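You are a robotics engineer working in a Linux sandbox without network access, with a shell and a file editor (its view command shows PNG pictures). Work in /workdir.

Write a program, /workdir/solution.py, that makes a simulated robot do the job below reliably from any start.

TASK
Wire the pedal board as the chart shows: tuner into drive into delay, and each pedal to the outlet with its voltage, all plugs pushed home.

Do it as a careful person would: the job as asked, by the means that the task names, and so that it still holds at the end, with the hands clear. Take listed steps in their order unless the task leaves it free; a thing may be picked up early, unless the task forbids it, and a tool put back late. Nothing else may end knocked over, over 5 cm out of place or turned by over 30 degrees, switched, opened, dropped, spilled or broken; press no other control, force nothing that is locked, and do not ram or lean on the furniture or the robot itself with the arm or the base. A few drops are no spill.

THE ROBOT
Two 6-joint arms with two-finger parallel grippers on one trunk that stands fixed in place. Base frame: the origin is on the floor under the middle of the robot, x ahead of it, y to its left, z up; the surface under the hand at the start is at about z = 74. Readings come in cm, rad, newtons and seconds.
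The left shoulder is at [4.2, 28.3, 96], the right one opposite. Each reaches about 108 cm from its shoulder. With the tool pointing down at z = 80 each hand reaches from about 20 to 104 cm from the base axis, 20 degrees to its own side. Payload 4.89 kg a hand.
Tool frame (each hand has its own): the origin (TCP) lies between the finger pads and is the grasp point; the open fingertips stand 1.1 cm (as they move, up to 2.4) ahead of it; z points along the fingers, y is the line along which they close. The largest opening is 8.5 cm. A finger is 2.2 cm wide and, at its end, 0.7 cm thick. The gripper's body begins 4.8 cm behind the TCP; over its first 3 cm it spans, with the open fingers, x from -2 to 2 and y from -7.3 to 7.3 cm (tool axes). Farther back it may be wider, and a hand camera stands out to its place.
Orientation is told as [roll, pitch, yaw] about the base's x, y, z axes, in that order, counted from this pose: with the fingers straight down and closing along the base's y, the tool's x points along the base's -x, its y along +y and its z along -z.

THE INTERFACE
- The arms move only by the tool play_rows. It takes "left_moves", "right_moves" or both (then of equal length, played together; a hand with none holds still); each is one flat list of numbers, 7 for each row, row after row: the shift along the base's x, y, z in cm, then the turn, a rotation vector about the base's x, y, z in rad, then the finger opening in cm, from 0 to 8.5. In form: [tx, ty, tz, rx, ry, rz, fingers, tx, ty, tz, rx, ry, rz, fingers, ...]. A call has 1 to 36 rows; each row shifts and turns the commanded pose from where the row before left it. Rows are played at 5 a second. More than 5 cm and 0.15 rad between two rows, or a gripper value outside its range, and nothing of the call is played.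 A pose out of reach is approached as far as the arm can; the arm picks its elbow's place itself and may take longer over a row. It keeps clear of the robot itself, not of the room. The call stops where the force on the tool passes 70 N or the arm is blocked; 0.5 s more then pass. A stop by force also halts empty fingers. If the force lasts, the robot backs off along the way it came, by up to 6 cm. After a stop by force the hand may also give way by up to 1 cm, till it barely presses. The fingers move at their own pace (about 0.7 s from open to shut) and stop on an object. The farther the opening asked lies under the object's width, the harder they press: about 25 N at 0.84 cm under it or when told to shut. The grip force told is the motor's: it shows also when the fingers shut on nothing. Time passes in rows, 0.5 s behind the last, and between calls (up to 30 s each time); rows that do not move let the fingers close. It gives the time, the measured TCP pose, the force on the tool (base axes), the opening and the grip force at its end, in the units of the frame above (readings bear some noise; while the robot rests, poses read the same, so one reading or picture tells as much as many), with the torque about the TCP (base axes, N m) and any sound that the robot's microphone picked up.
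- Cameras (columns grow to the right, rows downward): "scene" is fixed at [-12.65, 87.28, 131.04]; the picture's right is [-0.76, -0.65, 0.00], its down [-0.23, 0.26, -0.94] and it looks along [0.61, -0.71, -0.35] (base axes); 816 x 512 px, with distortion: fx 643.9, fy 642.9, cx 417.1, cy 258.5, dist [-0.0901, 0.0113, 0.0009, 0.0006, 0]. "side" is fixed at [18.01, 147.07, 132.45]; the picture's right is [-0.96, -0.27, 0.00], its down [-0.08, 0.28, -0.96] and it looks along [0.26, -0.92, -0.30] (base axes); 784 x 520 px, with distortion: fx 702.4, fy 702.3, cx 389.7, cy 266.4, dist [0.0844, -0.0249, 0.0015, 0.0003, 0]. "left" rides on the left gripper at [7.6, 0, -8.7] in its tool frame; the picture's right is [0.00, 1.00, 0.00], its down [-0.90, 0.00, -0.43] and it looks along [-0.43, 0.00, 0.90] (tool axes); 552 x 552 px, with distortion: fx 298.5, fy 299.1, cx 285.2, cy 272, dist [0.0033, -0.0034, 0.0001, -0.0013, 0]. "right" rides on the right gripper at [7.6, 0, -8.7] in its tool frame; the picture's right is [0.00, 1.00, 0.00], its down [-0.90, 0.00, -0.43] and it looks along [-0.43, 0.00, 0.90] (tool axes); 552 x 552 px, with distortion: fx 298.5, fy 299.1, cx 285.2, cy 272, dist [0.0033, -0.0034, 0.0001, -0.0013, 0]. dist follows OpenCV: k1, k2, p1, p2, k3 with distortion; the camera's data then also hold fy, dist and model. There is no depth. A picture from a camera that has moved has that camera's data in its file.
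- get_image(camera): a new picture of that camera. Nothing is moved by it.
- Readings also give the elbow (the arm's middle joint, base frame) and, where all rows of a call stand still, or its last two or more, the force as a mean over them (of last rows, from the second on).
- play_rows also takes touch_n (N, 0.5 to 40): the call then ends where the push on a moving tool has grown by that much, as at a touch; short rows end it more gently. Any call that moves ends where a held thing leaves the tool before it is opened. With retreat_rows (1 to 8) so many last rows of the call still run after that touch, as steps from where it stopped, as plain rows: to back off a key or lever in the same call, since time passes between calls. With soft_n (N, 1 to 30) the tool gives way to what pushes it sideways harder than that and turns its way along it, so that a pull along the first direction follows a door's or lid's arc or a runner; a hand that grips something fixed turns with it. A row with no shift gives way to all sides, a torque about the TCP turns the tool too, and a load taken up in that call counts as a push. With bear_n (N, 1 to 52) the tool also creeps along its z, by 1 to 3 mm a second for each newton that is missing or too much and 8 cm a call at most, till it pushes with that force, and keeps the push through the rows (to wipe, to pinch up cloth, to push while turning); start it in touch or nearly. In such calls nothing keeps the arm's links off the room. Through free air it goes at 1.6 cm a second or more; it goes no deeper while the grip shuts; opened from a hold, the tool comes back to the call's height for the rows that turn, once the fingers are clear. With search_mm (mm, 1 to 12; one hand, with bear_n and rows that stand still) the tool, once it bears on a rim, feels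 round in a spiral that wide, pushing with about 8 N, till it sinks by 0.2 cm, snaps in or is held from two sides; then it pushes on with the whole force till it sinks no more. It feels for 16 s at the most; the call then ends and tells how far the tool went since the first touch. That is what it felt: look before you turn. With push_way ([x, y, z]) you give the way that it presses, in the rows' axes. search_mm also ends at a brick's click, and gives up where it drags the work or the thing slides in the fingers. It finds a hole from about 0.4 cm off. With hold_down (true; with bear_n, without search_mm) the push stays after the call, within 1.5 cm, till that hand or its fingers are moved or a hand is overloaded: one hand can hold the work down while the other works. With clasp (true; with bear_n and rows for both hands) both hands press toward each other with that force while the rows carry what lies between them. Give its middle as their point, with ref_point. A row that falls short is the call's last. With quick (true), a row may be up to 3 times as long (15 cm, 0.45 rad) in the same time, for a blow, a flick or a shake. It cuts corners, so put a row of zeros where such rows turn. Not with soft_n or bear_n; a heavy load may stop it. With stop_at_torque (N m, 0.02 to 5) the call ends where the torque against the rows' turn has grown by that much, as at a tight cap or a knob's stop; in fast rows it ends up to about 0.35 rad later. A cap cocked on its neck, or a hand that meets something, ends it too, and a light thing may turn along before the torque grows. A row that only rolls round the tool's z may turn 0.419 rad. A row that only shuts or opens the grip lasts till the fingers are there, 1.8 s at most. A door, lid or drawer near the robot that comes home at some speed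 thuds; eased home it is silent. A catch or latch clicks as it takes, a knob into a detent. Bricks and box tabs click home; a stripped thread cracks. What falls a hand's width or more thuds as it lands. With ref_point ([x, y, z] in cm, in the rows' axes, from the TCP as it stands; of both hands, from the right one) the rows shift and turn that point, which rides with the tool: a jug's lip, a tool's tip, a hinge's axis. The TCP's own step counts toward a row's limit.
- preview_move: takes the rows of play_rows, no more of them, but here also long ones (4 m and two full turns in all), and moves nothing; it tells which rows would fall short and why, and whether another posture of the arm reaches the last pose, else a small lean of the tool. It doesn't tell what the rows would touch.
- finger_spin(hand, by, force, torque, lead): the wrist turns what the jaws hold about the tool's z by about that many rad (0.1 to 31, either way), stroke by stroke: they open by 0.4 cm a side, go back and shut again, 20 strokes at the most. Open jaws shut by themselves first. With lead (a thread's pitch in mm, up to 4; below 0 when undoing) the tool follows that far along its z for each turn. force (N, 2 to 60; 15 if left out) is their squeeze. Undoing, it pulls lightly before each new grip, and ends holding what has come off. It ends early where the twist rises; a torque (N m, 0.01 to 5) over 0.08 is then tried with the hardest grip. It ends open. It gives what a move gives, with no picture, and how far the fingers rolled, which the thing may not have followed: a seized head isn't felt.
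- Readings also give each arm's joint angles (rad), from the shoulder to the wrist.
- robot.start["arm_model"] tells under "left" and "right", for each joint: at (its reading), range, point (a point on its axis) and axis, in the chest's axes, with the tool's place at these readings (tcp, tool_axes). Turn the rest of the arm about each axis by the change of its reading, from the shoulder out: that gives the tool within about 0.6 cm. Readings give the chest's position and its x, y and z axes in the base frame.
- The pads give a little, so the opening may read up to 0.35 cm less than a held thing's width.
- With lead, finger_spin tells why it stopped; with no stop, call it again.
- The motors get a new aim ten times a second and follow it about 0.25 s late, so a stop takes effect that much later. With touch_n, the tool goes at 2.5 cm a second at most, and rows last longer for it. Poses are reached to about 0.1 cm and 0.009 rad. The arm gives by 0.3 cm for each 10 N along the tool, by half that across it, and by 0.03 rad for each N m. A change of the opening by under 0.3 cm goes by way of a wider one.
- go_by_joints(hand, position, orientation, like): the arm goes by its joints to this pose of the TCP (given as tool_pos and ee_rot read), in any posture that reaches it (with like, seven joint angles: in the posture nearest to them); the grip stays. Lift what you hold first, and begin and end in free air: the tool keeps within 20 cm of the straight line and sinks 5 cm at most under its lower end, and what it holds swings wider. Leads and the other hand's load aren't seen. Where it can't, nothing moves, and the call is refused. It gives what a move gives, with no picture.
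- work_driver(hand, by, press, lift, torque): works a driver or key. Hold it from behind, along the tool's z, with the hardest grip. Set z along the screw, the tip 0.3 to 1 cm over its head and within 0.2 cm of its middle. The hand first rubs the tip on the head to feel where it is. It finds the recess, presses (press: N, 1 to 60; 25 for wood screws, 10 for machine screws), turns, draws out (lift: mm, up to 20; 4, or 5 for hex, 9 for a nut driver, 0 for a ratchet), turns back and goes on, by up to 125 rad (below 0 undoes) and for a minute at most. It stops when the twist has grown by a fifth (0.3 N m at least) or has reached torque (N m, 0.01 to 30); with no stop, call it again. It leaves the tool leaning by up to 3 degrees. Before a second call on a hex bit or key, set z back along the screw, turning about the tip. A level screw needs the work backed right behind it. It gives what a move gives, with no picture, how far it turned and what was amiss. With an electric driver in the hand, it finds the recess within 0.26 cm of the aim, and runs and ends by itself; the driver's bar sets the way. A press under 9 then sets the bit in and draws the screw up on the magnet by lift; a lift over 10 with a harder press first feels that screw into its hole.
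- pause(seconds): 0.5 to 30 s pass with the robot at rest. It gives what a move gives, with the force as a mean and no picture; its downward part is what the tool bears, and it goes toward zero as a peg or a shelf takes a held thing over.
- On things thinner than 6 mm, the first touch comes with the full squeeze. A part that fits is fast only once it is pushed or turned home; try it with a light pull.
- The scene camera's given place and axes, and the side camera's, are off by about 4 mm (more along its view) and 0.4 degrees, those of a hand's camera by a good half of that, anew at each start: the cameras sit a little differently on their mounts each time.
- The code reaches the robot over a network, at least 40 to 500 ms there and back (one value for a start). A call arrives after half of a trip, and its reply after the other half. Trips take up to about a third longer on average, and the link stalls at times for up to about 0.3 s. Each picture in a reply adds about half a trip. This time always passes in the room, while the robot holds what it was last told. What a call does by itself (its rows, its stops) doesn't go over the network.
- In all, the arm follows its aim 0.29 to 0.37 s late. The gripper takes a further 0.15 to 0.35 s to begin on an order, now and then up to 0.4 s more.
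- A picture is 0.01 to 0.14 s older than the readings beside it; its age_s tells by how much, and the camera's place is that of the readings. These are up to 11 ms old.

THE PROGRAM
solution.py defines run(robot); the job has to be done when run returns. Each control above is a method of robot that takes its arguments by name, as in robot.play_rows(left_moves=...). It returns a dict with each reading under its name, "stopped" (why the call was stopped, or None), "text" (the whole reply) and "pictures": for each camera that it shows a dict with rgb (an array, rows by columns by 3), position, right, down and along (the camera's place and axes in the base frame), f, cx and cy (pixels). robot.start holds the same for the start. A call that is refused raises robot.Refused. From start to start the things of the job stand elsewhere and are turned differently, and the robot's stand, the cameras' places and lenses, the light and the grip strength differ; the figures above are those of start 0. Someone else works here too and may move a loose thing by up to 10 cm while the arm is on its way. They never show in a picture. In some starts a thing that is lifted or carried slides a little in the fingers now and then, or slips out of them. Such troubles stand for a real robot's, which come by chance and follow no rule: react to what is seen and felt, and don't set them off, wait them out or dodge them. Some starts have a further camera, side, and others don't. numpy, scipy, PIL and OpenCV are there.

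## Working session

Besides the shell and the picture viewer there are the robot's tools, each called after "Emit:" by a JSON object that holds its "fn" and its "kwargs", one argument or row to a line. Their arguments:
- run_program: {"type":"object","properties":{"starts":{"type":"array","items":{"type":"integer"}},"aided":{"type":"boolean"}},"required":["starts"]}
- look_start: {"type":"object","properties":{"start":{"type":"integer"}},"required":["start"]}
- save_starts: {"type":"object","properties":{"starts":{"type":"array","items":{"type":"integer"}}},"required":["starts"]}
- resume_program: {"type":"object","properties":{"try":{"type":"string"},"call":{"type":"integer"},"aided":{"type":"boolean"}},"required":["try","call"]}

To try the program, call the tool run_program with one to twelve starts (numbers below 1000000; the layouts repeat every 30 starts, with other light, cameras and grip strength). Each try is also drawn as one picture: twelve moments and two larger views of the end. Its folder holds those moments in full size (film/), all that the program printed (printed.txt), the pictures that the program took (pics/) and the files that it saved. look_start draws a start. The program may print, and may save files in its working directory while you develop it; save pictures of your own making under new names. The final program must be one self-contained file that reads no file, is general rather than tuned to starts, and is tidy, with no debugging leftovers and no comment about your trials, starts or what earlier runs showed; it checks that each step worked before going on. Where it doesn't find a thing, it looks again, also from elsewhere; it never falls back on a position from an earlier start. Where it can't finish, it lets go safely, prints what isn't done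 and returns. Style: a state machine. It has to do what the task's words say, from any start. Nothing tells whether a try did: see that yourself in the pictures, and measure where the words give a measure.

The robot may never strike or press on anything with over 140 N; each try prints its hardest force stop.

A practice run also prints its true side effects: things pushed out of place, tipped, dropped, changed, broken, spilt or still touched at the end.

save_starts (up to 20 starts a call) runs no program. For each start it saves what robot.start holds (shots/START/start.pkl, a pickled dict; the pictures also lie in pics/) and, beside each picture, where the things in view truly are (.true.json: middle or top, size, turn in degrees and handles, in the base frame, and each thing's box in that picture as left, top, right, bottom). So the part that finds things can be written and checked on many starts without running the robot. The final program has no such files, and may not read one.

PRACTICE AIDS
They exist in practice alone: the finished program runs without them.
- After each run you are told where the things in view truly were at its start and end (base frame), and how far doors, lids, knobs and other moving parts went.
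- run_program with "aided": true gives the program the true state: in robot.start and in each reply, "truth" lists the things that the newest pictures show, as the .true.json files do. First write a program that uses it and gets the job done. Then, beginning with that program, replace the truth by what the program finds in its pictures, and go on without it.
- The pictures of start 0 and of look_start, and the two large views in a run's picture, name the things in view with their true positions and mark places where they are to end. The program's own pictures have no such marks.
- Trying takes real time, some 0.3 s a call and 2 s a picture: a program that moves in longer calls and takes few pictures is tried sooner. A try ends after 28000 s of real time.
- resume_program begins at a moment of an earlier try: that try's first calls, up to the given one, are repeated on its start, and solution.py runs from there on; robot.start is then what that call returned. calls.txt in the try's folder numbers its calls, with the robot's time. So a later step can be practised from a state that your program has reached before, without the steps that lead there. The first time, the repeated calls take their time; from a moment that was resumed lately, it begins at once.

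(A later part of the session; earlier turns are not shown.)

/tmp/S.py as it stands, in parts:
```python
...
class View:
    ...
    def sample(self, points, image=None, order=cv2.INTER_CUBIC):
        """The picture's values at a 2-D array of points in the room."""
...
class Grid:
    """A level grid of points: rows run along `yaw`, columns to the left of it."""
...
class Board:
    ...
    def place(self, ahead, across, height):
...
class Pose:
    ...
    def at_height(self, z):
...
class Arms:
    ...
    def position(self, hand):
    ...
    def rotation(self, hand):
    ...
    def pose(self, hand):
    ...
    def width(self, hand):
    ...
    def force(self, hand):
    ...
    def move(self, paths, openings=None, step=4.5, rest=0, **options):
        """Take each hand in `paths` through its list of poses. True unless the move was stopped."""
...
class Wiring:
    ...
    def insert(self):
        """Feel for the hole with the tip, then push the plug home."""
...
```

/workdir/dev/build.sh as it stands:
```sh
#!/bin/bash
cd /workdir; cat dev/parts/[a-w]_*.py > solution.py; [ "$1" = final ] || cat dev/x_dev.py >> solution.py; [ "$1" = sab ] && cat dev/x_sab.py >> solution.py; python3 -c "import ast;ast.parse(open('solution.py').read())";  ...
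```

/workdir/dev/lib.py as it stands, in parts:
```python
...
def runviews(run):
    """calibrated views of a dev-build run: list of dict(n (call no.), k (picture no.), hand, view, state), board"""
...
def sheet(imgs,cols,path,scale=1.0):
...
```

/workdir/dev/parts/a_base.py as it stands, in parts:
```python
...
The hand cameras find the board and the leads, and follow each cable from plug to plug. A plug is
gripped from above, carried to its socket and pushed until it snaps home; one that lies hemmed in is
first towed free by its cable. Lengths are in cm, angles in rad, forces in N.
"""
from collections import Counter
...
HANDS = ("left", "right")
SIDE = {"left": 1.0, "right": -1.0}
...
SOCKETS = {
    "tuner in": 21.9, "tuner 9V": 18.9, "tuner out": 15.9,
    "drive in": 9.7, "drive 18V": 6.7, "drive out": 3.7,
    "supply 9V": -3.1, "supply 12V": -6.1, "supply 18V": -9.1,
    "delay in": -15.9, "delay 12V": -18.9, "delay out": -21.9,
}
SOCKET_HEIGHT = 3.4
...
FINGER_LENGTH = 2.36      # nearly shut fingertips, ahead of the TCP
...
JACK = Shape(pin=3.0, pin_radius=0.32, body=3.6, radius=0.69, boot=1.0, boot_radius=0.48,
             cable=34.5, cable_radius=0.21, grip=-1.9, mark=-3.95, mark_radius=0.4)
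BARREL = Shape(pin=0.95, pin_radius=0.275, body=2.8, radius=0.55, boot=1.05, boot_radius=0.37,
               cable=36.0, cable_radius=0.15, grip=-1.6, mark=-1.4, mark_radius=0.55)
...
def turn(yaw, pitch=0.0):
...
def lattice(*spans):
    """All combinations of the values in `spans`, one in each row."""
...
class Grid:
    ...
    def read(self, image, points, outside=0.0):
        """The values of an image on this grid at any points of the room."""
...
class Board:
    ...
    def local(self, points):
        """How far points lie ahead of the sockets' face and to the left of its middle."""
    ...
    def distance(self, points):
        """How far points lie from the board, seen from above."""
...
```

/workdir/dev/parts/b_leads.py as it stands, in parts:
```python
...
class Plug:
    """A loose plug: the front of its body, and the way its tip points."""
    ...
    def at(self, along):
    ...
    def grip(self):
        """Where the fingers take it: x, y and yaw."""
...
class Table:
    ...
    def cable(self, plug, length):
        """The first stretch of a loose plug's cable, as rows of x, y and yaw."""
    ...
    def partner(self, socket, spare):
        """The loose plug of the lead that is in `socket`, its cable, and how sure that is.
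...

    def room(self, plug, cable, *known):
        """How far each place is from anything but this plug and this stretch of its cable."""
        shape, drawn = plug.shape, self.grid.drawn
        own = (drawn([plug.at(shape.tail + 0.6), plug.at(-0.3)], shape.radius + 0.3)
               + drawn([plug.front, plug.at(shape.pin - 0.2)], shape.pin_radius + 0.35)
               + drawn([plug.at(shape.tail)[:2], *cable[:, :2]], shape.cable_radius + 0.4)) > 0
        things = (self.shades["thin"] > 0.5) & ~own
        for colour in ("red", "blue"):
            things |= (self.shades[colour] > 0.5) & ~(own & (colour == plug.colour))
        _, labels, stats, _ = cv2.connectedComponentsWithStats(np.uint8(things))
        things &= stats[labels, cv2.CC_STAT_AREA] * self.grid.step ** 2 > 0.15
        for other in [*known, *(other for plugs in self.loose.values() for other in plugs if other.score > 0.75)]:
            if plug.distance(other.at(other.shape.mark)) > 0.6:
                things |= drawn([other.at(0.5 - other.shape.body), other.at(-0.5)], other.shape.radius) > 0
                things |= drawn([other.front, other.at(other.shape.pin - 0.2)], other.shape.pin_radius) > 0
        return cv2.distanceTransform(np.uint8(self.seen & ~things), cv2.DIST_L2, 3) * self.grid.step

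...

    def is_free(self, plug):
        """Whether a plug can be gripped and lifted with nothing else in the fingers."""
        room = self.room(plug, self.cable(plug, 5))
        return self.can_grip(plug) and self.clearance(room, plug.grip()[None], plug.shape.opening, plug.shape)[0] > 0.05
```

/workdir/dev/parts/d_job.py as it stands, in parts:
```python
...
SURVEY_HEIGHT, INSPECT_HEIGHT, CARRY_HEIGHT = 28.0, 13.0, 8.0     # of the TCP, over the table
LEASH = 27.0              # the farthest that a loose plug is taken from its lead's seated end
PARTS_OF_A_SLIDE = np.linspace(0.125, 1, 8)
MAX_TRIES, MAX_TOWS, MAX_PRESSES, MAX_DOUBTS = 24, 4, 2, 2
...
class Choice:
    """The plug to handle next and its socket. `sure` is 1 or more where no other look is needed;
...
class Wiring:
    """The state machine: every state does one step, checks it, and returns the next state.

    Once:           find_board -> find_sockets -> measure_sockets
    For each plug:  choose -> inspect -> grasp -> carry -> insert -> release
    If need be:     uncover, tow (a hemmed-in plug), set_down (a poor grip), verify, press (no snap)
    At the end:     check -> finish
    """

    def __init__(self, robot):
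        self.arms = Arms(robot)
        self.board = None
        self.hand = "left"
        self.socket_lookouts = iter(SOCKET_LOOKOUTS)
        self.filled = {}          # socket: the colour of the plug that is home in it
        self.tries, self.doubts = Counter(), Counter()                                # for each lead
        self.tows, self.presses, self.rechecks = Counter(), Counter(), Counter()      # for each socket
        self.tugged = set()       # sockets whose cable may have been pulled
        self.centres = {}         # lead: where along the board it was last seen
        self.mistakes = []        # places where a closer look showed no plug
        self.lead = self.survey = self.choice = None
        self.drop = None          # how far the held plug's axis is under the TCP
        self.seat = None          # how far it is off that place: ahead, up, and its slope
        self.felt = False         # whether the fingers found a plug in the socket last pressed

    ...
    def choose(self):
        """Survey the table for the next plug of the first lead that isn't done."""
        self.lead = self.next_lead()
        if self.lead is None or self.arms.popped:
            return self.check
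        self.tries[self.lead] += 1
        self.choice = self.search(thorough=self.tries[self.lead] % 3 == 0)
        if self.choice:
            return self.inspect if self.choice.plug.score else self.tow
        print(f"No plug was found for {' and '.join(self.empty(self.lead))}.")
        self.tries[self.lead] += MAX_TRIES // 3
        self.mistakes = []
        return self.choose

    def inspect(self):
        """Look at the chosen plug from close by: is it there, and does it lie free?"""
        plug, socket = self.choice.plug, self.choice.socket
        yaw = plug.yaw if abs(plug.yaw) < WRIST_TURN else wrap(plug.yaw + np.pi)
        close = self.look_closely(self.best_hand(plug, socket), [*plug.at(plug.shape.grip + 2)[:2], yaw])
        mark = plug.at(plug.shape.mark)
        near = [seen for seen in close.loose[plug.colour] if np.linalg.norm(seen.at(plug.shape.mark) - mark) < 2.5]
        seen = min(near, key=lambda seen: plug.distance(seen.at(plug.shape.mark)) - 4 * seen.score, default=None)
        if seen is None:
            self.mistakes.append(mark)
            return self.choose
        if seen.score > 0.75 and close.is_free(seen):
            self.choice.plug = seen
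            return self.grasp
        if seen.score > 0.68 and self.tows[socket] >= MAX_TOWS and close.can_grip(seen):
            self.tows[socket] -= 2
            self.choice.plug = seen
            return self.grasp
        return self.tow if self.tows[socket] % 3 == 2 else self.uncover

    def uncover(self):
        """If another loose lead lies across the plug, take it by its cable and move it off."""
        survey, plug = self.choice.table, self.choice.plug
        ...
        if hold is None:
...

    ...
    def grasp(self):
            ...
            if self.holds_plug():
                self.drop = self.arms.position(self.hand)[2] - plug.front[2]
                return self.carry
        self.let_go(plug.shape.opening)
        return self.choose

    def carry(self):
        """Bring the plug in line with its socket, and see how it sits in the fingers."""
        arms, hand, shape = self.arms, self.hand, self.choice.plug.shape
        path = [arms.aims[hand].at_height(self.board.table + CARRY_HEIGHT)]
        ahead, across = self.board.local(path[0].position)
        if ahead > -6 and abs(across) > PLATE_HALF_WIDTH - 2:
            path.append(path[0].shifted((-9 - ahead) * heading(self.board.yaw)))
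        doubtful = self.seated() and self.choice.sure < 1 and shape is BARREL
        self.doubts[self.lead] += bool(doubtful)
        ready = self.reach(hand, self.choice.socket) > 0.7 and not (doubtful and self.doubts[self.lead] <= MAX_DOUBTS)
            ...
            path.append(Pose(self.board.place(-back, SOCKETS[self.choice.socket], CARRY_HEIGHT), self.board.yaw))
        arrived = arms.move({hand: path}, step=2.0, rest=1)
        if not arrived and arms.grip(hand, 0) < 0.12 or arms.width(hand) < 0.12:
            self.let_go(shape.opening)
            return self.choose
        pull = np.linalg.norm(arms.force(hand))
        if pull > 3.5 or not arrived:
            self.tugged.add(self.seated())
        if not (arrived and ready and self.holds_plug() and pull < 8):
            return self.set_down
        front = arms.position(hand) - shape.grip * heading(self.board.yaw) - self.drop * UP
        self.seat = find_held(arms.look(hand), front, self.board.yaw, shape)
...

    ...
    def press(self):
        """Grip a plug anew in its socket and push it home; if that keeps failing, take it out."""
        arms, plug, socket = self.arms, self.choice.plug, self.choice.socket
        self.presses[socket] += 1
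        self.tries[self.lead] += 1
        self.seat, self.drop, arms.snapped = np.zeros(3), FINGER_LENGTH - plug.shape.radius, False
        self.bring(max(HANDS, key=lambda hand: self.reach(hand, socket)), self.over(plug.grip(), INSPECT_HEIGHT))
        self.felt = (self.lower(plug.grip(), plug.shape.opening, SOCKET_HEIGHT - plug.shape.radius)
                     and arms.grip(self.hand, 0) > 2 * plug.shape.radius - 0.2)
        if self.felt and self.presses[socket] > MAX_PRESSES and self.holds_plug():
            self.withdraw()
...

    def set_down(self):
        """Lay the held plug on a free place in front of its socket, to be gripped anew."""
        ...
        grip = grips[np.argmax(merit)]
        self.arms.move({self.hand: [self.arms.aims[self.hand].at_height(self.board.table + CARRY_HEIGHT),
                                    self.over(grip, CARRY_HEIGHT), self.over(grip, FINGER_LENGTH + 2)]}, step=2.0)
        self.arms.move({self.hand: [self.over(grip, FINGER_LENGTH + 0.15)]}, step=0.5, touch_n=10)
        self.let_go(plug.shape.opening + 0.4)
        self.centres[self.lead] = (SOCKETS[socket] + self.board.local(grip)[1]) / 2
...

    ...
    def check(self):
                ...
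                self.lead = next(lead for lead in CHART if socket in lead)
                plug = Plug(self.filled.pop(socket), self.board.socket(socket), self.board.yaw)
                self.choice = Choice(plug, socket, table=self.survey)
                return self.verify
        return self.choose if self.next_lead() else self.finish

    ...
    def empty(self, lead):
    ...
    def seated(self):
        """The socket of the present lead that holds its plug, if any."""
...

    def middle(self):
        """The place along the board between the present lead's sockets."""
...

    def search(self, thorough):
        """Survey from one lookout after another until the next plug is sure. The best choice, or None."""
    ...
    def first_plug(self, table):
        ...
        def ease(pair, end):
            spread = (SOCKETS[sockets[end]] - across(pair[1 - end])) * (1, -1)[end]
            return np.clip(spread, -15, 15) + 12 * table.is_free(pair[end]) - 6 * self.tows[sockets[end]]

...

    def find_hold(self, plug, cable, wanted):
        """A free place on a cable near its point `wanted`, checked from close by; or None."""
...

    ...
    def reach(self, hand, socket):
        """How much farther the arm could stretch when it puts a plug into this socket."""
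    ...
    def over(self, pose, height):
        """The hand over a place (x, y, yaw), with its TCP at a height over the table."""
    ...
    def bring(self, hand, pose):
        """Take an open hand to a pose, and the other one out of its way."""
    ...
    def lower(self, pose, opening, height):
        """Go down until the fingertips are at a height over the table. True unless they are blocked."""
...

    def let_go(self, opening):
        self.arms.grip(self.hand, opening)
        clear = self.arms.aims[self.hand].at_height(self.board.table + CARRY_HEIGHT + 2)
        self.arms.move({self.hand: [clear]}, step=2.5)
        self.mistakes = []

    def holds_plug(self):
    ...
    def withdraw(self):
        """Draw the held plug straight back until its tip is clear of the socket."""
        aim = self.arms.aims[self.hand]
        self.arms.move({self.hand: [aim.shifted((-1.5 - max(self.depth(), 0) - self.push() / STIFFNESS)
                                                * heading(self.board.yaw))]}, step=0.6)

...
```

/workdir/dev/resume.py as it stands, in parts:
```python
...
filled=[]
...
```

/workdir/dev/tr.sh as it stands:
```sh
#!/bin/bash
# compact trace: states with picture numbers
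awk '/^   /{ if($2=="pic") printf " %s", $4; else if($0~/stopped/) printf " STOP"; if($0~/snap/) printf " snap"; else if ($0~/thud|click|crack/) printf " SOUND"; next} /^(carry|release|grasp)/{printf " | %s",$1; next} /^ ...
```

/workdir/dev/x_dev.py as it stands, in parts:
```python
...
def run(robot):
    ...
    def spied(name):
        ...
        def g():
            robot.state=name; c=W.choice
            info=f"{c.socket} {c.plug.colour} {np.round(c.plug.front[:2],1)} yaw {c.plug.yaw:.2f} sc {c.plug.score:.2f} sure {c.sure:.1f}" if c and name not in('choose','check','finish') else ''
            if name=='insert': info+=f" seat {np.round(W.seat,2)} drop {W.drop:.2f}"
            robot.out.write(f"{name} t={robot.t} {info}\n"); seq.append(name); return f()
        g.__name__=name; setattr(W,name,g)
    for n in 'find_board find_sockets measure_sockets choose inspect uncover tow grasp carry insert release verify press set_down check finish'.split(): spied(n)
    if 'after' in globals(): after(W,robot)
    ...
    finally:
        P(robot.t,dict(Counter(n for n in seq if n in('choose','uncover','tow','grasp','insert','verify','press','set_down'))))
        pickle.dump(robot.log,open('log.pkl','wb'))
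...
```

```bash
cd /workdir && cut -c1-220 runs/015_start26/trace.txt | grep -v "\[71.5, -21.6\|\[70.2, -31.1\|\[63.0, 27\|\[63.1, 18.1\|\[52.2, 22.7\|\[60.1, -2"; python3 - <<'EOF'
import sys,glob; sys.path.insert(0,'/workdir/dev')
from lib import *
P=sorted(glob.glob('runs/015_start26/pics/*_scene.png'))[-10:]
Q=sorted(glob.glob('runs/015_start26/pics/*_side.png'))[-10:]
print(len(P),len(Q))
ims=[cv2.imread(p)[...,::-1][0:512,200:700] for p in P]+[cv2.imread(sorted(glob.glob('runs/015_start26/pics/*_left.png'))[-1])[...,::-1][:512,:500]]
sheet(ims,4,'dev/m1.png',0.9)
EOF
```

```text
   1 l [68.51, -5.73, 86.14] 0.39 F[0.7, -0.6, 0.0] w1.17  
## 12 True [ 0.7 -0.6  0. ] 12.0
      12 power lead [57.3, -4.3, 77.1]   [[66.3, -6.6, 84.1], [52.6, 0.7, 75.3], [51.0, -2.8, 74.5], [65.5, -6.9, 84.0]]
      12 power plug [61.8, -5.3, 75.5] -96.0 54 
      12 power plug [68.4, -5.8, 84.1] -68.0 90 
   2 l [64.66, -5.7, 98.15] 0.39 F[0.6, 0.1, 0.0] w1.17  
## 24 True [0.6 0.1 0. ] 11.6
      24 power lead [62.7, -3.8, 83.2]   [[71.4, -4.8, 75.9], [64.9, 0.6, 78.2], [61.0, -0.2, 78.2], [60.3, -6.9, 94.7]]
      24 power plug [73.4, -5.3, 75.0] -107.0 69 
      24 power plug [64.6, -5.8, 96.1] -68.0 90 
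   3 l [61.61, -5.72, 110.07] 0.39 F[0.1, 0.5, -1.0] w1.17  
## 36 True [ 0.1  0.5 -1. ] 8.2
      36 power lead [62.2, -2.1, 92.4]   [[68.8, 3.8, 77.8], [67.7, 4.1, 79.5], [58.0, -6.9, 107.0], [58.3, -6.9, 107.7]]
      36 power plug [70.0, 3.2, 76.0] 57.0 36 
      36 power plug [61.5, -5.8, 108.1] -68.0 91 
   4 l [58.76, -5.73, 120.21] 0.39 F[0.4, 0.3, -0.7] w1.17  
## 46 True [ 0.4  0.3 -0.7] 4.3
      46 power lead [56.6, -4.2, 101.5]   [[59.0, 0.0, 84.9], [59.0, 0.0, 85.3], [55.1, -6.9, 117.1], [56.1, -6.8, 118.1]]
      46 power plug [59.2, -0.1, 82.2] 53.0 5 
      46 power plug [58.6, -5.8, 118.2] -68.0 90 
   5 l [56.67, -5.72, 126.2] 0.39 F[0.4, -0.7, -0.7] w1.17  
## 52 True [ 0.4 -0.7 -0.7] 1.5
      52 power lead [51.3, -8.3, 107.4]   [[54.4, -6.6, 124.2], [54.4, -6.6, 124.2], [49.7, -8.9, 89.7], [50.1, -9.7, 100.5]]
      52 power plug [49.4, -9.6, 87.6] 60.0 19 
      52 power plug [56.5, -5.8, 124.2] -68.0 90 
   6 l [55.88, -15.25, 121.94] 0.96 F[0.2, -0.3, -1.0] w1.17  
      over power lead [52.5, -21.1, 103.3]   [[54.5, -17.2, 119.9], [54.5, -17.2, 119.9], [51.0, -23.6, 85.8], [52.0, -23.4, 96.2]]
      over power plug [51.1, -24.5, 83.7] 93.0 23 
      over power plug [55.8, -15.4, 120.0] -35.0 90 
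   7 l [55.48, -19.94, 115.03] 1.22 F[-0.3, 0.2, -0.3] w1.17  
      touch power lead [54.2, -22.9, 96.1]   [[55.0, -23.8, 95.0], [53.9, -20.6, 79.4], [53.8, -20.6, 80.2], [53.8, -23.5, 111.5]]
      touch power plug [54.4, -20.9, 76.4] 107.0 10 
      touch power plug [55.5, -20.1, 113.0] -20.0 90 
   8 l [60.81, -5.65, 98.43] 1.22 F[-0.4, 0.2, -0.6] w1.17  
      mid power lead [52.6, -10.9, 84.0]   [[52.4, -18.3, 75.8], [60.0, -7.9, 96.4], [47.6, -9.1, 79.3], [52.4, -18.3, 75.8]]
      mid power plug [52.1, -20.4, 75.0] -43.0 69 
      mid power plug [60.8, -5.8, 96.4] -20.0 91 
   9 l [66.07, 8.61, 81.88] 1.22 F[0.6, 0.2, -0.2] w1.17  
      end power lead [58.5, -7.3, 76.0]   [[65.2, 6.3, 79.8], [65.2, 6.3, 79.8], [52.4, -22.6, 74.4], [52.4, -22.6, 74.4]]
      end power plug [51.5, -24.6, 74.8] -37.0 98 
      end power plug [66.0, 8.5, 79.9] -20.0 91 
   10 l [66.06, 8.6, 81.88] 0.00 F[-0.8, 0.8, -0.4] w1.17  
      turned power lead [58.3, -4.9, 75.1]   [[63.7, 8.6, 79.8], [62.0, 8.6, 78.9], [52.4, -20.9, 74.6], [52.4, -20.9, 74.6]]
      turned power plug [52.5, -23.2, 74.6] -177.0 90 
      turned power plug [65.9, 8.6, 79.9] -90.0 90 
   11 pic left #1 
10 10
```

View /workdir/dev/m1.png

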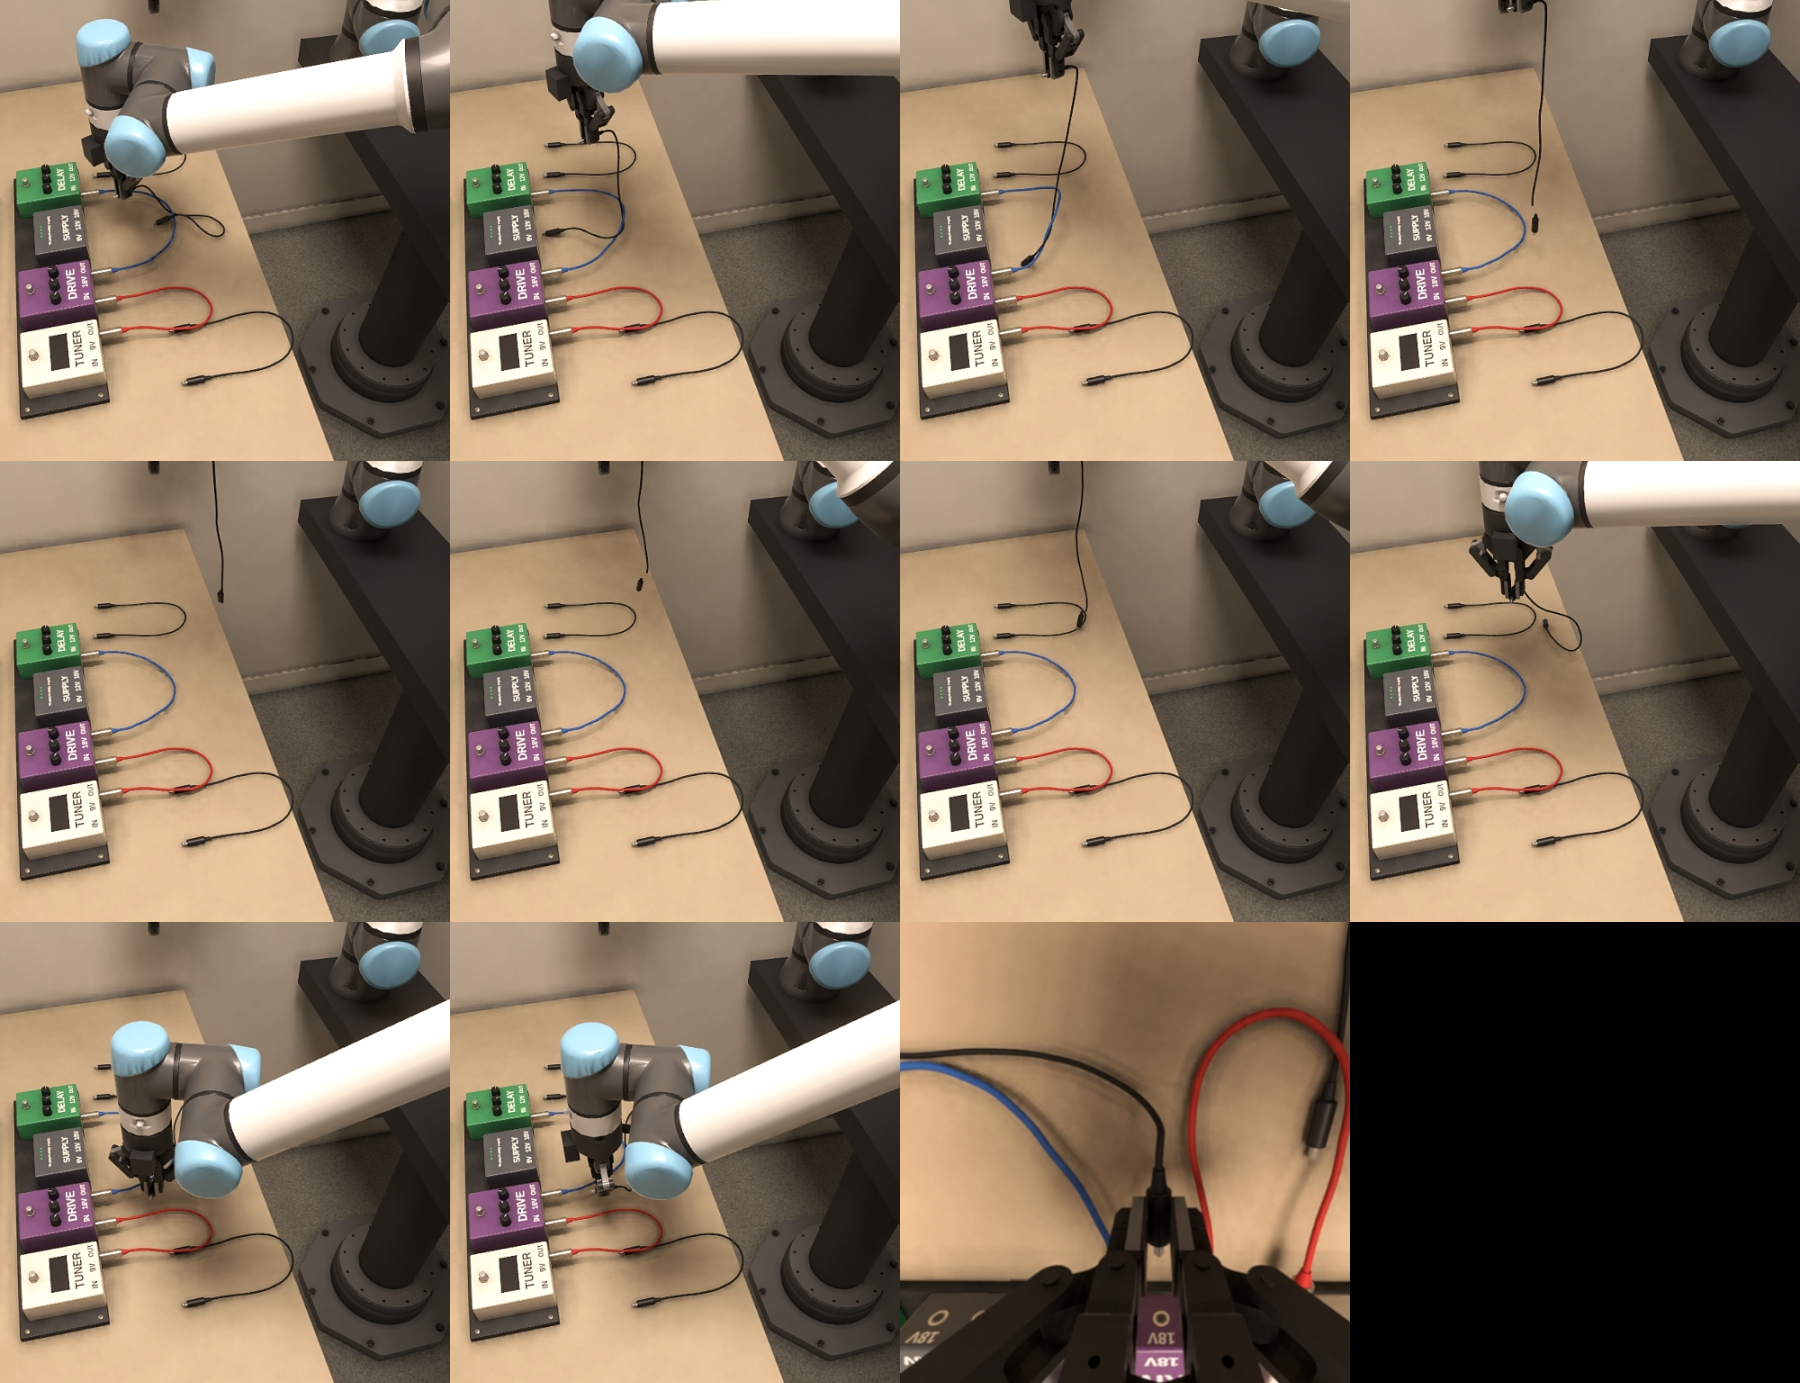

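```bash
cd /workdir && for s in 21 22; do dev/tr.sh 013_start$s | grep "blue" | cut -c1-150; done; python3 - <<'EOF'
import sys; sys.path.insert(0,'/workdir/dev')
from lib import *
ims=[]
for run,ks in (('013_start21',None),('013_start22',None),('013_start23',None)):
    V,b=runviews(run); ch=[v for v in V if v['state']=='choose']
    sel=ch[2:9] if run!='013_start23' else [ch[i] for i in (2,4,5,6,10,11,12)]
    for v in sel[:6]:
        g=Grid(b.place(0,-8,0.5),b.yaw,(-33,2),(-20,20),0.125); i=np.uint8(np.clip(v['view'].sample(g.points),0,255))[::-1,::-1].copy()
        cv2.putText(i,f"{run[-2:]} #{v['k']}",(5,20),0,0.6,(0,255,0),2); ims.append(i)
sheet(ims,6,'dev/m1.png',1.0)
EOF
```

```text
choose t=89.7  #18 | inspect  delay in blue [ 67. -13.] yaw 0.35 sc 0.99 sure 1.0 #19 | uncover | tow #20
choose t=118.1  #21 | inspect  delay in blue [ 66.9 -14.5] yaw 0.38 sc 0.96 sure 1.0 #22 | grasp | carry #23 | insert drop 1.79 snap | release | ## de
choose t=145.9  #24 | inspect  drive out blue [62.6 -2.6] yaw 1.00 sc 0.89 sure 4.8 #25 | uncover #26
choose t=173.7  #27 | inspect  drive out blue [67.1 -7.2] yaw 0.62 sc 0.87 sure 4.8 #28 | uncover #29
choose t=203.5  #30 | inspect  drive out blue [64.2 -9.6] yaw 0.91 sc 0.90 sure 4.9 #31 | tow #32
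choose t=231.7  #33 | inspect  drive out blue [ 56.3 -20.9] yaw 1.39 sc 0.94 sure 4.8 #34 | uncover #35
choose t=262.9  #36 | inspect  drive out blue [ 60.9 -17.4] yaw 1.21 sc 0.96 sure 4.8 #37 | grasp | carry #38 | insert drop 1.98 snap | release | ## d
choose t=95.9  #18 | inspect  delay in blue [71.1 -7.5] yaw 0.32 sc 0.82 sure 1.0 #19 | grasp | carry #20 | insert drop 1.89 snap | release | ## delay
choose t=128.9  #21 | inspect  drive out blue [66.3 -0.2] yaw 0.27 sc 0.84 sure 4.4 #22 | uncover | tow #23
choose t=159.6  #24 | inspect  drive out blue [56.5 -2.4] yaw 0.86 sc 0.88 sure 4.7 #25 | uncover #26
choose t=195.4  #27 | inspect  drive out blue [60.7 7.7] yaw 1.12 sc 0.89 sure 4.7 #28 | tow #29
choose t=227.8  #30 | inspect  drive out blue [51.7 -2.1] yaw 1.25 sc 0.90 sure 4.8 #31 | uncover #32
choose t=263.3  #33 | inspect  drive out blue [48.2 -2. ] yaw 1.69 sc 0.90 sure 4.8 #34 | grasp | carry #35 | insert seat [-0.09  0.16  0.09] drop 1.7
```

View /workdir/dev/m1.png

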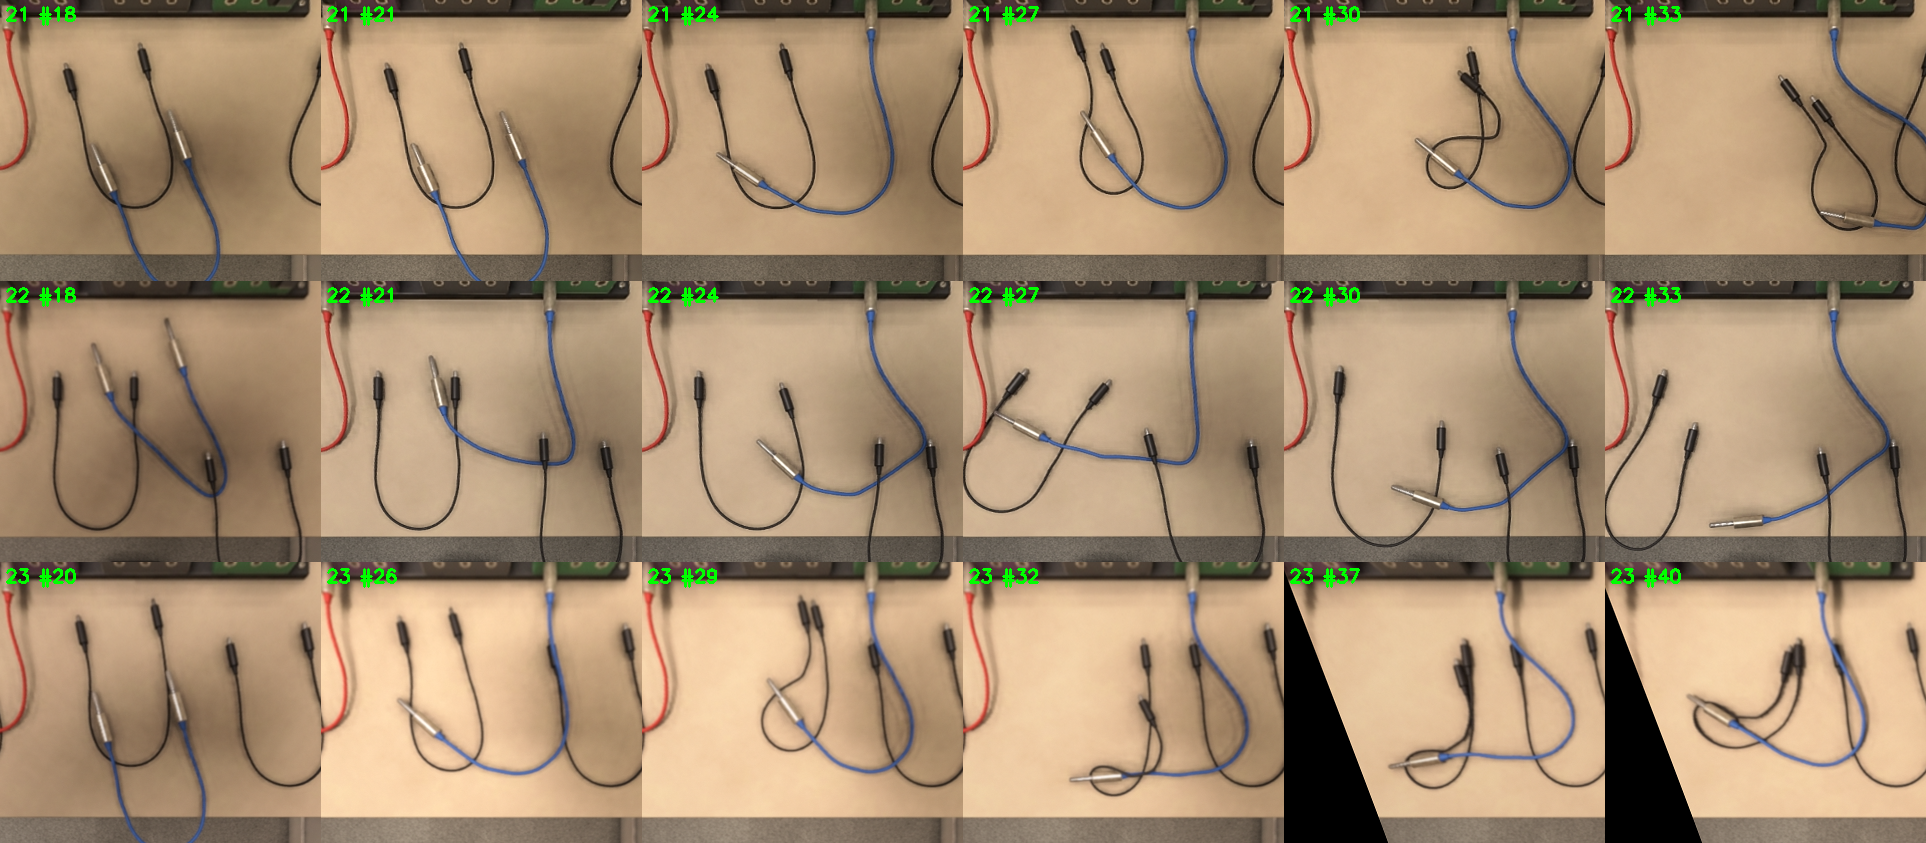

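```bash
cd /workdir && cp -r dev/parts dev/parts_v1 && python3 - <<'EOF'
def edit(path,*pairs):
    s=open(path).read()
    for a,b in pairs:
        assert s.count(a)==1,(s.count(a),a)
        s=s.replace(a,b)
    open(path,'w').write(s)
edit('dev/parts/a_base.py',
('''gripped from above, carried to its socket and pushed until it snaps home; one that lies hemmed in is
first towed free by its cable. Lengths are in cm, angles in rad, forces in N.''',
'''gripped from above, carried to its socket and pushed until it snaps home; one that lies hemmed in is
first moved to a free place. A power lead is lifted out from among the other cables and laid over
them before it is plugged in. Lengths are in cm, angles in rad, forces in N.'''))
edit('dev/parts/b_leads.py',
('''    def room(self, plug, cable, *known):
        """How far each place is from anything but this plug and this stretch of its cable."""
        shape, drawn = plug.shape, self.grid.drawn
        own = (drawn([plug.at(shape.tail + 0.6), plug.at(-0.3)], shape.radius + 0.3)
               + drawn([plug.front, plug.at(shape.pin - 0.2)], shape.pin_radius + 0.35)
               + drawn([plug.at(shape.tail)[:2], *cable[:, :2]], shape.cable_radius + 0.4)) > 0
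        things = (self.shades["thin"] > 0.5) & ~own
''','''    def room(self, plug, cable, *known, partner=None, thin=True):
        """How far each place is from anything but this plug, this stretch of its cable and its `partner`.

        Without `thin`, the thin black cables don't count.
        """
        shape, drawn = plug.shape, self.grid.drawn
        ends = [plug, partner] if partner else [plug]
        own = drawn([plug.at(shape.tail)[:2], *cable[:, :2]], shape.cable_radius + 0.4) > 0
        for end in ends:
            own |= drawn([end.at(shape.tail + 0.6), end.at(-0.3)], shape.radius + 0.3) > 0
            own |= drawn([end.front, end.at(shape.pin - 0.2)], shape.pin_radius + 0.35) > 0
        things = (self.shades["thin"] > 0.5) & ~own & thin
'''),
('''            if plug.distance(other.at(other.shape.mark)) > 0.6:
                things |=''','''            if all(end.distance(other.at(other.shape.mark)) > 0.6 for end in ends):
                things |='''),
('''    def is_free(self, plug):
        """Whether a plug can be gripped and lifted with nothing else in the fingers."""
        room = self.room(plug, self.cable(plug, 5))
''','''    def is_free(self, plug, thin=True):
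        """Whether a plug can be gripped and lifted with nothing else in the fingers."""
        room = self.room(plug, self.cable(plug, 5), thin=thin)
'''))
edit('dev/parts/d_job.py',
('''PARTS_OF_A_SLIDE =''','''SNAG_FORCE = 7.0          # a pull that ends a move with a plug in the fingers
# Laying a hanging power lead down: the hand's distance from the other plug's place, its height and its pitch.
LAYING = ((-4, 51, -0.8), (-4, 43, -0.8), (10, 38, -0.6), (22, 28, -0.4), (34.5, CARRY_HEIGHT, 0.0))
PARTS_OF_A_SLIDE ='''),
('''    For each plug:  choose -> inspect -> grasp -> carry -> insert -> release
    If need be:     uncover, tow (a hemmed-in plug), set_down (a poor grip), verify, press (no snap)
''','''    For each plug:  choose -> inspect -> grasp -> lay_out (a loose power lead) -> carry -> insert -> release
    If need be:     pluck, uncover, tow (a hemmed-in plug), put_back, unplug (a snag),
                    set_down (a poor grip), verify, press (no snap)
'''),
('''        self.tows, self.presses, self.rechecks = Counter(), Counter(), Counter()      # for each socket
''','''        self.plucks, self.tows, self.presses, self.rechecks = (Counter() for _ in range(4))       # for each socket
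'''),
('''        self.tries, self.doubts = Counter(), Counter()                                # for each lead
''','''        self.tries, self.doubts = Counter(), Counter()                                            # for each lead
'''),
('''        self.tries[self.lead] += 1
        self.choice = self.search(''','''        self.tries[self.lead] += 1
        if self.lead[0] == "black" and self.seated() and self.tows[self.empty(self.lead)[0]] >= MAX_TOWS:
            return self.unplug
        self.choice = self.search('''),
('''        if seen.score > 0.68 and self.tows[socket] >= MAX_TOWS''','''        if (seen.score > 0.75 and seen.shape is JACK and self.plucks[socket] <= self.tows[socket]
                and close.is_free(seen, thin=False)):
            self.choice.plug = seen
            return self.pluck
        if seen.score > 0.68 and self.tows[socket] >= MAX_TOWS'''),
('''    def uncover(self):''','''    def pluck(self):
        """Pick a jack off the thin cables around it, with the fingertips just above those."""
        arms, plug = self.arms, self.choice.plug
        self.plucks[self.choice.socket] += 1
        if self.lower(plug.grip(), plug.shape.opening, 2 * BARREL.cable_radius + 0.1):
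            arms.grip(self.hand, 0)
            if self.holds_plug():
                return self.set_down
        self.let_go(plug.shape.opening)
        return self.choose

    def uncover(self):'''),
('''                self.drop = self.arms.position(self.hand)[2] - plug.front[2]
                return self.carry
        self.let_go(plug.shape.opening)
        return self.choose
''','''                self.drop = self.arms.position(self.hand)[2] - plug.front[2]
                return self.lay_out if plug.shape is BARREL and not self.seated() else self.carry
        self.let_go(plug.shape.opening)
        return self.choose

    def lay_out(self):
        """Lift a lead by the held plug until it hangs clear, and lay it straight over the other cables."""
        choice, start = self.choice, self.arms.aims[self.hand].at_height(self.board.table + CARRY_HEIGHT)
        _, choice.socket, landing, laying = max(map(self.plan_laying, self.lead[1:]), key=lambda plan: plan[0])
        choice.partner = landing
        ahead, across = self.board.local(start.position)
        top = Pose(self.board.place(np.clip(ahead, -18, -12), across, LAYING[0][1]), self.board.yaw, LAYING[0][2])
        return self.carry if self.convey([start, top, *laying]) else self.put_back
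'''),
('''        arrived = arms.move({hand: path}, step=2.0, rest=1)
        if not arrived and arms.grip(hand, 0) < 0.12 or arms.width(hand) < 0.12:
            self.let_go(shape.opening)
            return self.choose
        pull = np.linalg.norm(arms.force(hand))
        if pull > 3.5 or not arrived:
            self.tugged.add(self.seated())
        if not (arrived and ready and self.holds_plug() and pull < 8):
            return self.set_down
''','''        if not self.convey(path):
            return self.put_back
        if not (ready and self.holds_plug()):
            return self.set_down
'''),
('''        self.seat, self.drop, arms.snapped = np.zeros(3), FINGER_LENGTH - plug.shape.radius, False
        self.bring(max(HANDS, key=lambda hand: self.reach(hand, socket)), self.over(plug.grip(), INSPECT_HEIGHT))
        self.felt = (self.lower(plug.grip(), plug.shape.opening, SOCKET_HEIGHT - plug.shape.radius)
                     and arms.grip(self.hand, 0) > 2 * plug.shape.radius - 0.2)
        if self.felt and''','''        self.felt = self.grip_in_socket()
        if self.felt and'''),
('''        arms, plug, socket = self.arms, self.choice.plug, self.choice.socket
        self.presses[socket] += 1
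''','''        socket = self.choice.socket
        self.presses[socket] += 1
'''),
('''    def set_down(self):''','''    def unplug(self):
        """Take the seated plug of a tangled power lead out again, to lay the lead out anew."""
        socket = self.seated()
        for name in self.lead[1:]:
            self.tows[name] = self.presses[name] = 0
        self.choice = self.reopen(socket)
        if not (self.grip_in_socket() and self.holds_plug()):
            return self.release
        self.withdraw()
        return self.lay_out

    def put_back(self):
        """A move with a plug was stopped: unless the plug has slipped out, return it to where it lay."""
        plug = self.choice.plug
        if self.arms.grip(self.hand, 0) > 0.12:
            self.tows[self.choice.socket] = MAX_TOWS
            ahead, across = self.board.local(plug.grip())
            self.lay_down([*self.board.place(min(ahead, -8), across, 0)[:2], plug.yaw])
        self.let_go(plug.shape.opening + 0.4)
        return self.choose

    def set_down(self):'''),
('''        self.arms.move({self.hand: [self.arms.aims[self.hand].at_height(self.board.table + CARRY_HEIGHT),
                                    self.over(grip, CARRY_HEIGHT), self.over(grip, FINGER_LENGTH + 2)]}, step=2.0)
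        self.arms.move({self.hand: [self.over(grip, FINGER_LENGTH + 0.15)]}, step=0.5, touch_n=10)
        self.let_go(''','''        if not (self.convey([self.arms.aims[self.hand].at_height(self.board.table + CARRY_HEIGHT)])
                and self.lay_down(grip)):
            return self.put_back
        self.let_go('''),
('''                plug = Plug(self.filled.pop(socket), self.board.socket(socket), self.board.yaw)
                self.choice = Choice(plug, socket, table=self.survey)
''','''                self.choice = self.reopen(socket)
'''),
('''    def middle(self):''','''    def reopen(self, socket):
        """No longer count the plug in a socket as home, and choose it."""
        plug = Plug(self.filled.pop(socket), self.board.socket(socket), self.board.yaw)
        return Choice(plug, socket, table=self.survey)

    def middle(self):'''),
('''            return np.clip(spread, -15, 15) + 12 *''','''            weight = 0.2 if colour == "black" else 1.0
            return weight * np.clip(spread, -15, 15) + 12 *'''),
('''    def find_hold(self, plug, cable, wanted):''','''    def plan_laying(self, socket):
        """How best to lay out the held lead for this socket: the merit, the socket, the other plug, the path."""
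        board, table, plug = self.board, self.choice.table, self.choice.plug
        side = np.sign(self.middle() - SOCKETS[socket])
        room = table.room(plug, table.cable(plug, plug.shape.cable), partner=self.choice.partner)
        plans = []
        for ahead, away in lattice(np.arange(-24.0, -8), np.arange(18.0, 35)):
            across = SOCKETS[socket] + side * away
            path = [Pose(board.place(ahead, across - side * back, height), board.yaw, pitch)
                    for back, height, pitch in LAYING]
            strip = board.place(ahead, across + side * np.arange(-3.0, 8)[:, None], 0.0)
            slack = min(self.arms.slack(self.hand, pose) for pose in path)
            towards_idle_hand = max(-SIDE[self.hand] * board.local(pose.position)[1] for pose in path)
            merit = (min(table.grid.read(room, strip).min(), 4.5) + 0.04 * away - 0.15 * max(-20 - ahead, 0)
                     - 0.5 * max(np.hypot(away, ahead + 4) - 34, 0) - max(1 - slack, towards_idle_hand - 24, 0)
                     - 9 * (self.reach(self.hand, socket) < 0.7))
            landing = Plug(plug.colour, board.place(ahead, across, plug.shape.radius), board.yaw + side * np.pi / 2)
            plans.append((merit, socket, landing, path))
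        return max(plans, key=lambda plan: plan[0])

    def find_hold(self, plug, cable, wanted):'''),
('''    def let_go(self, opening):''','''    def convey(self, path):
        """Move with a plug in the fingers. True unless its lead snags or it slips out."""
        arms, hand = self.arms, self.hand
        arrived = arms.move({hand: path}, step=2.0, rest=1, touch_n=SNAG_FORCE)
        pull = np.linalg.norm(arms.force(hand))
        if pull > SNAG_FORCE / 2 or not arrived:
            self.tugged.add(self.seated())
        return arrived and pull < SNAG_FORCE and arms.width(hand) > 0.12

    def lay_down(self, grip):
        """Take the held plug to a place (x, y, yaw) on the table. True unless it is stopped on the way."""
        if not self.convey([self.over(grip, CARRY_HEIGHT), self.over(grip, FINGER_LENGTH + 2)]):
            return False
        self.arms.move({self.hand: [self.over(grip, FINGER_LENGTH + 0.15)]}, step=0.5, touch_n=10)
        return True

    def grip_in_socket(self):
        """Close the fingers on the chosen plug where it sticks in its socket. True if they find it."""
        arms, plug, socket = self.arms, self.choice.plug, self.choice.socket
        self.seat, self.drop, arms.snapped = np.zeros(3), FINGER_LENGTH - plug.shape.radius, False
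        self.bring(max(HANDS, key=lambda hand: self.reach(hand, socket)), self.over(plug.grip(), INSPECT_HEIGHT))
        return (self.lower(plug.grip(), plug.shape.opening, SOCKET_HEIGHT - plug.shape.radius)
                and arms.grip(self.hand, 0) > 2 * plug.shape.radius - 0.2)

    def let_go(self, opening):'''),
('''        clear = self.arms.aims[self.hand].at_height(self.board.table + CARRY_HEIGHT + 2)
        self.arms.move({self.hand: [clear]}, step=2.5)
''','''        aim = self.arms.aims[self.hand]
        self.arms.move({self.hand: [aim.at_height(max(aim.position[2], self.board.table + CARRY_HEIGHT + 2))]}, step=2.5)
'''))
edit('dev/x_dev.py',
("choose inspect uncover tow grasp carry","choose inspect pluck uncover tow grasp lay_out put_back unplug carry"),
("('choose','uncover','tow','grasp','insert','verify','press','set_down')","('pluck','uncover','tow','lay_out','put_back','unplug','verify','press','set_down')"),
("            if name=='insert':","            if name=='carry' and c.partner and c.plug.colour=='black': info+=f' land {np.round(c.partner.front[:2],1)}'\n            if name=='insert':"),
("not in('choose','check','finish')","not in('choose','check','finish','unplug')"))
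s=open('dev/tr.sh').read()
s=s.replace('/^(carry|release|grasp)/{printf " | %s",$1; next}','/^carry.*land/{printf " | carry%s",substr($0,index($0," land")); next} /^(carry|release|grasp|lay_out|pluck|set_down|put_back)/{printf " | %s",$1; next}')
open('dev/tr.sh','w').write(s)
EOF
dev/build.sh; cat > dev/e2.py <<'EOF'
def experiment(W,robot):
    A=W.arms
    for h in HANDS:
        for x,y,z,p in ((74.5,28,125,-.8),(74.5,0,125,-.8),(74.5,-15,125,-.8),(77,-15,125,-.8),(64,-30,125,-.8),(74.5,48,125,-.8),(74.5,0,112,-.6),(74.5,-10,102,-.4),(48,30,125,-.8),(44,10,125,-.8)):
            P=Pose(np.array([x,SIDE[h]*y,z]),0,p); tw=(turn(0,p)*A.rotation(h).inv()).as_rotvec()
            o=robot.r.preview_move(**{h+'_moves':[*map(float,P.position-A.position(h)),*map(float,tw),0.]})
            robot.out.write(f"{h} {x,y,z,p} {A.slack(h,P):.1f} {o['text'][:170]!r}\n")
EOF
python3 dev/resume.py 013_start26 101 dev/e2.py
```

```text
1592 solution.py
1592 solution.py
['drive in', 'tuner out', 'delay in', 'drive out'] left {'left': 0.0, 'right': 8.5}
```

Emit:
{"fn": "resume_program", "kwargs": {
  "try": "013_start26",
  "call": 101
}}

```text
start 26: the program ran to its end; ended at 215 s after 20 calls; force stops 0; side effects: pb power b is still touched; picture: runs/016_start26/film.png
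truly, at the start (base frame, cm): red patch lead middle [51.6, 17.7, 74.4]; jack plug middle [63.2, 23.2, 74.7], turned -86.0 degrees; jack plug middle [63.8, 13.6, 74.7], turned -86.0 degrees; blue patch lead middle [46.7, -1.2, 74.1]; jack plug middle [59.1, 1.8, 74.7], turned -98.0 degrees; jack plug middle [57.8, -7.6, 74.7], turned -98.0 degrees; power lead middle [52.2, 22.7, 74.2]; power plug middle [63.0, 27.7, 74.6], turned -90.0 degrees; power plug middle [63.1, 18.1, 74.6], turned -90.0 degrees; power lead middle [57.7, 0.8, 74.3]; power plug middle [67.1, 3.6, 74.6], turned -80.0 degrees; power plug middle [68.8, -5.9, 74.6], turned -80.0 degrees; power lead middle [60.1, -24.9, 74.2]; power plug middle [71.5, -21.6, 74.6], turned -98.0 degrees; power plug middle [70.2, -31.1, 74.6], turned -98.0 degrees
truly, at the end (base frame, cm): red patch lead middle [64.0, 14.7, 75.8]; jack plug middle [75.7, 18.0, 77.4], turned -90.0 degrees; jack plug middle [75.7, 11.8, 77.4], turned -90.0 degrees; blue patch lead middle [64.9, -4.3, 75.7]; jack plug middle [75.7, 5.8, 77.4], turned -90.0 degrees; jack plug middle [75.7, -13.8, 77.4], turned -90.0 degrees; power lead middle [52.2, 22.7, 74.2]; power plug middle [63.0, 27.7, 74.6], turned -90.0 degrees; power plug middle [63.1, 18.1, 74.6], turned -90.0 degrees; power lead middle [55.1, -4.0, 74.3]; power plug middle [61.8, -5.6, 74.7], turned -105.0 degrees; power plug middle [68.2, -5.7, 74.6], turned -68.0 degrees; power lead middle [60.1, -24.9, 74.2]; power plug middle [71.5, -21.6, 74.6], turned -98.0 degrees; power plug middle [70.2, -31.1, 74.6], turned -98.0 degrees; wiring chart middle [103.8, 0.3, 87.3], turned -92.0 degrees
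0 {}
```

```bash
cd /workdir && cat runs/016_start26/trace.txt | cut -c1-200; dev/build.sh
```

```text
left (74.5, 28, 125, -0.8) 12.2 'every row is in reach'
left (74.5, 0, 125, -0.8) 3.1 'every row is in reach'
left (74.5, -15, 125, -0.8) -4.7 'every row is in reach'
left (77, -15, 125, -0.8) -6.3 'every row is in reach'
left (64, -30, 125, -0.8) -8.9 'left hand would fall short: row 1 (row 1: joint 3 at its end (1 is at the shoulder); short by 3.6 cm and 0.052 rad; no clear posture reaches the last pose from here; it
left (74.5, 48, 125, -0.8) 13.1 'every row is in reach'
left (74.5, 0, 112, -0.6) 8.1 'every row is in reach'
left (74.5, -10, 102, -0.4) 4.7 'every row is in reach'
left (48, 30, 125, -0.8) 27.7 'every row is in reach'
left (44, 10, 125, -0.8) 23.5 'every row is in reach'
right (74.5, 28, 125, -0.8) 12.2 'every row is in reach'
right (74.5, 0, 125, -0.8) 3.1 'every row is in reach'
right (74.5, -15, 125, -0.8) -4.7 'every row is in reach'
right (77, -15, 125, -0.8) -6.2 'every row is in reach'
right (64, -30, 125, -0.8) -8.8 'right hand would fall short: row 1 (row 1: joint 3 at its end (1 is at the shoulder); short by 2.5 cm and 0.017 rad; no clear posture reaches the last pose from here; 
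right (74.5, 48, 125, -0.8) 13.1 'every row is in reach'
right (74.5, 0, 112, -0.6) 8.1 'every row is in reach'
right (74.5, -10, 102, -0.4) 4.7 'right hand would fall short: row 1 (row 1: the arm would meet the other arm; short by 27.6 cm and 0.192 rad; no clear posture reaches the last pose from here; it does
right (48, 30, 125, -0.8) 27.7 'every row is in reach'
right (44, 10, 125, -0.8) 23.5 'every row is in reach'
1592 solution.py
```

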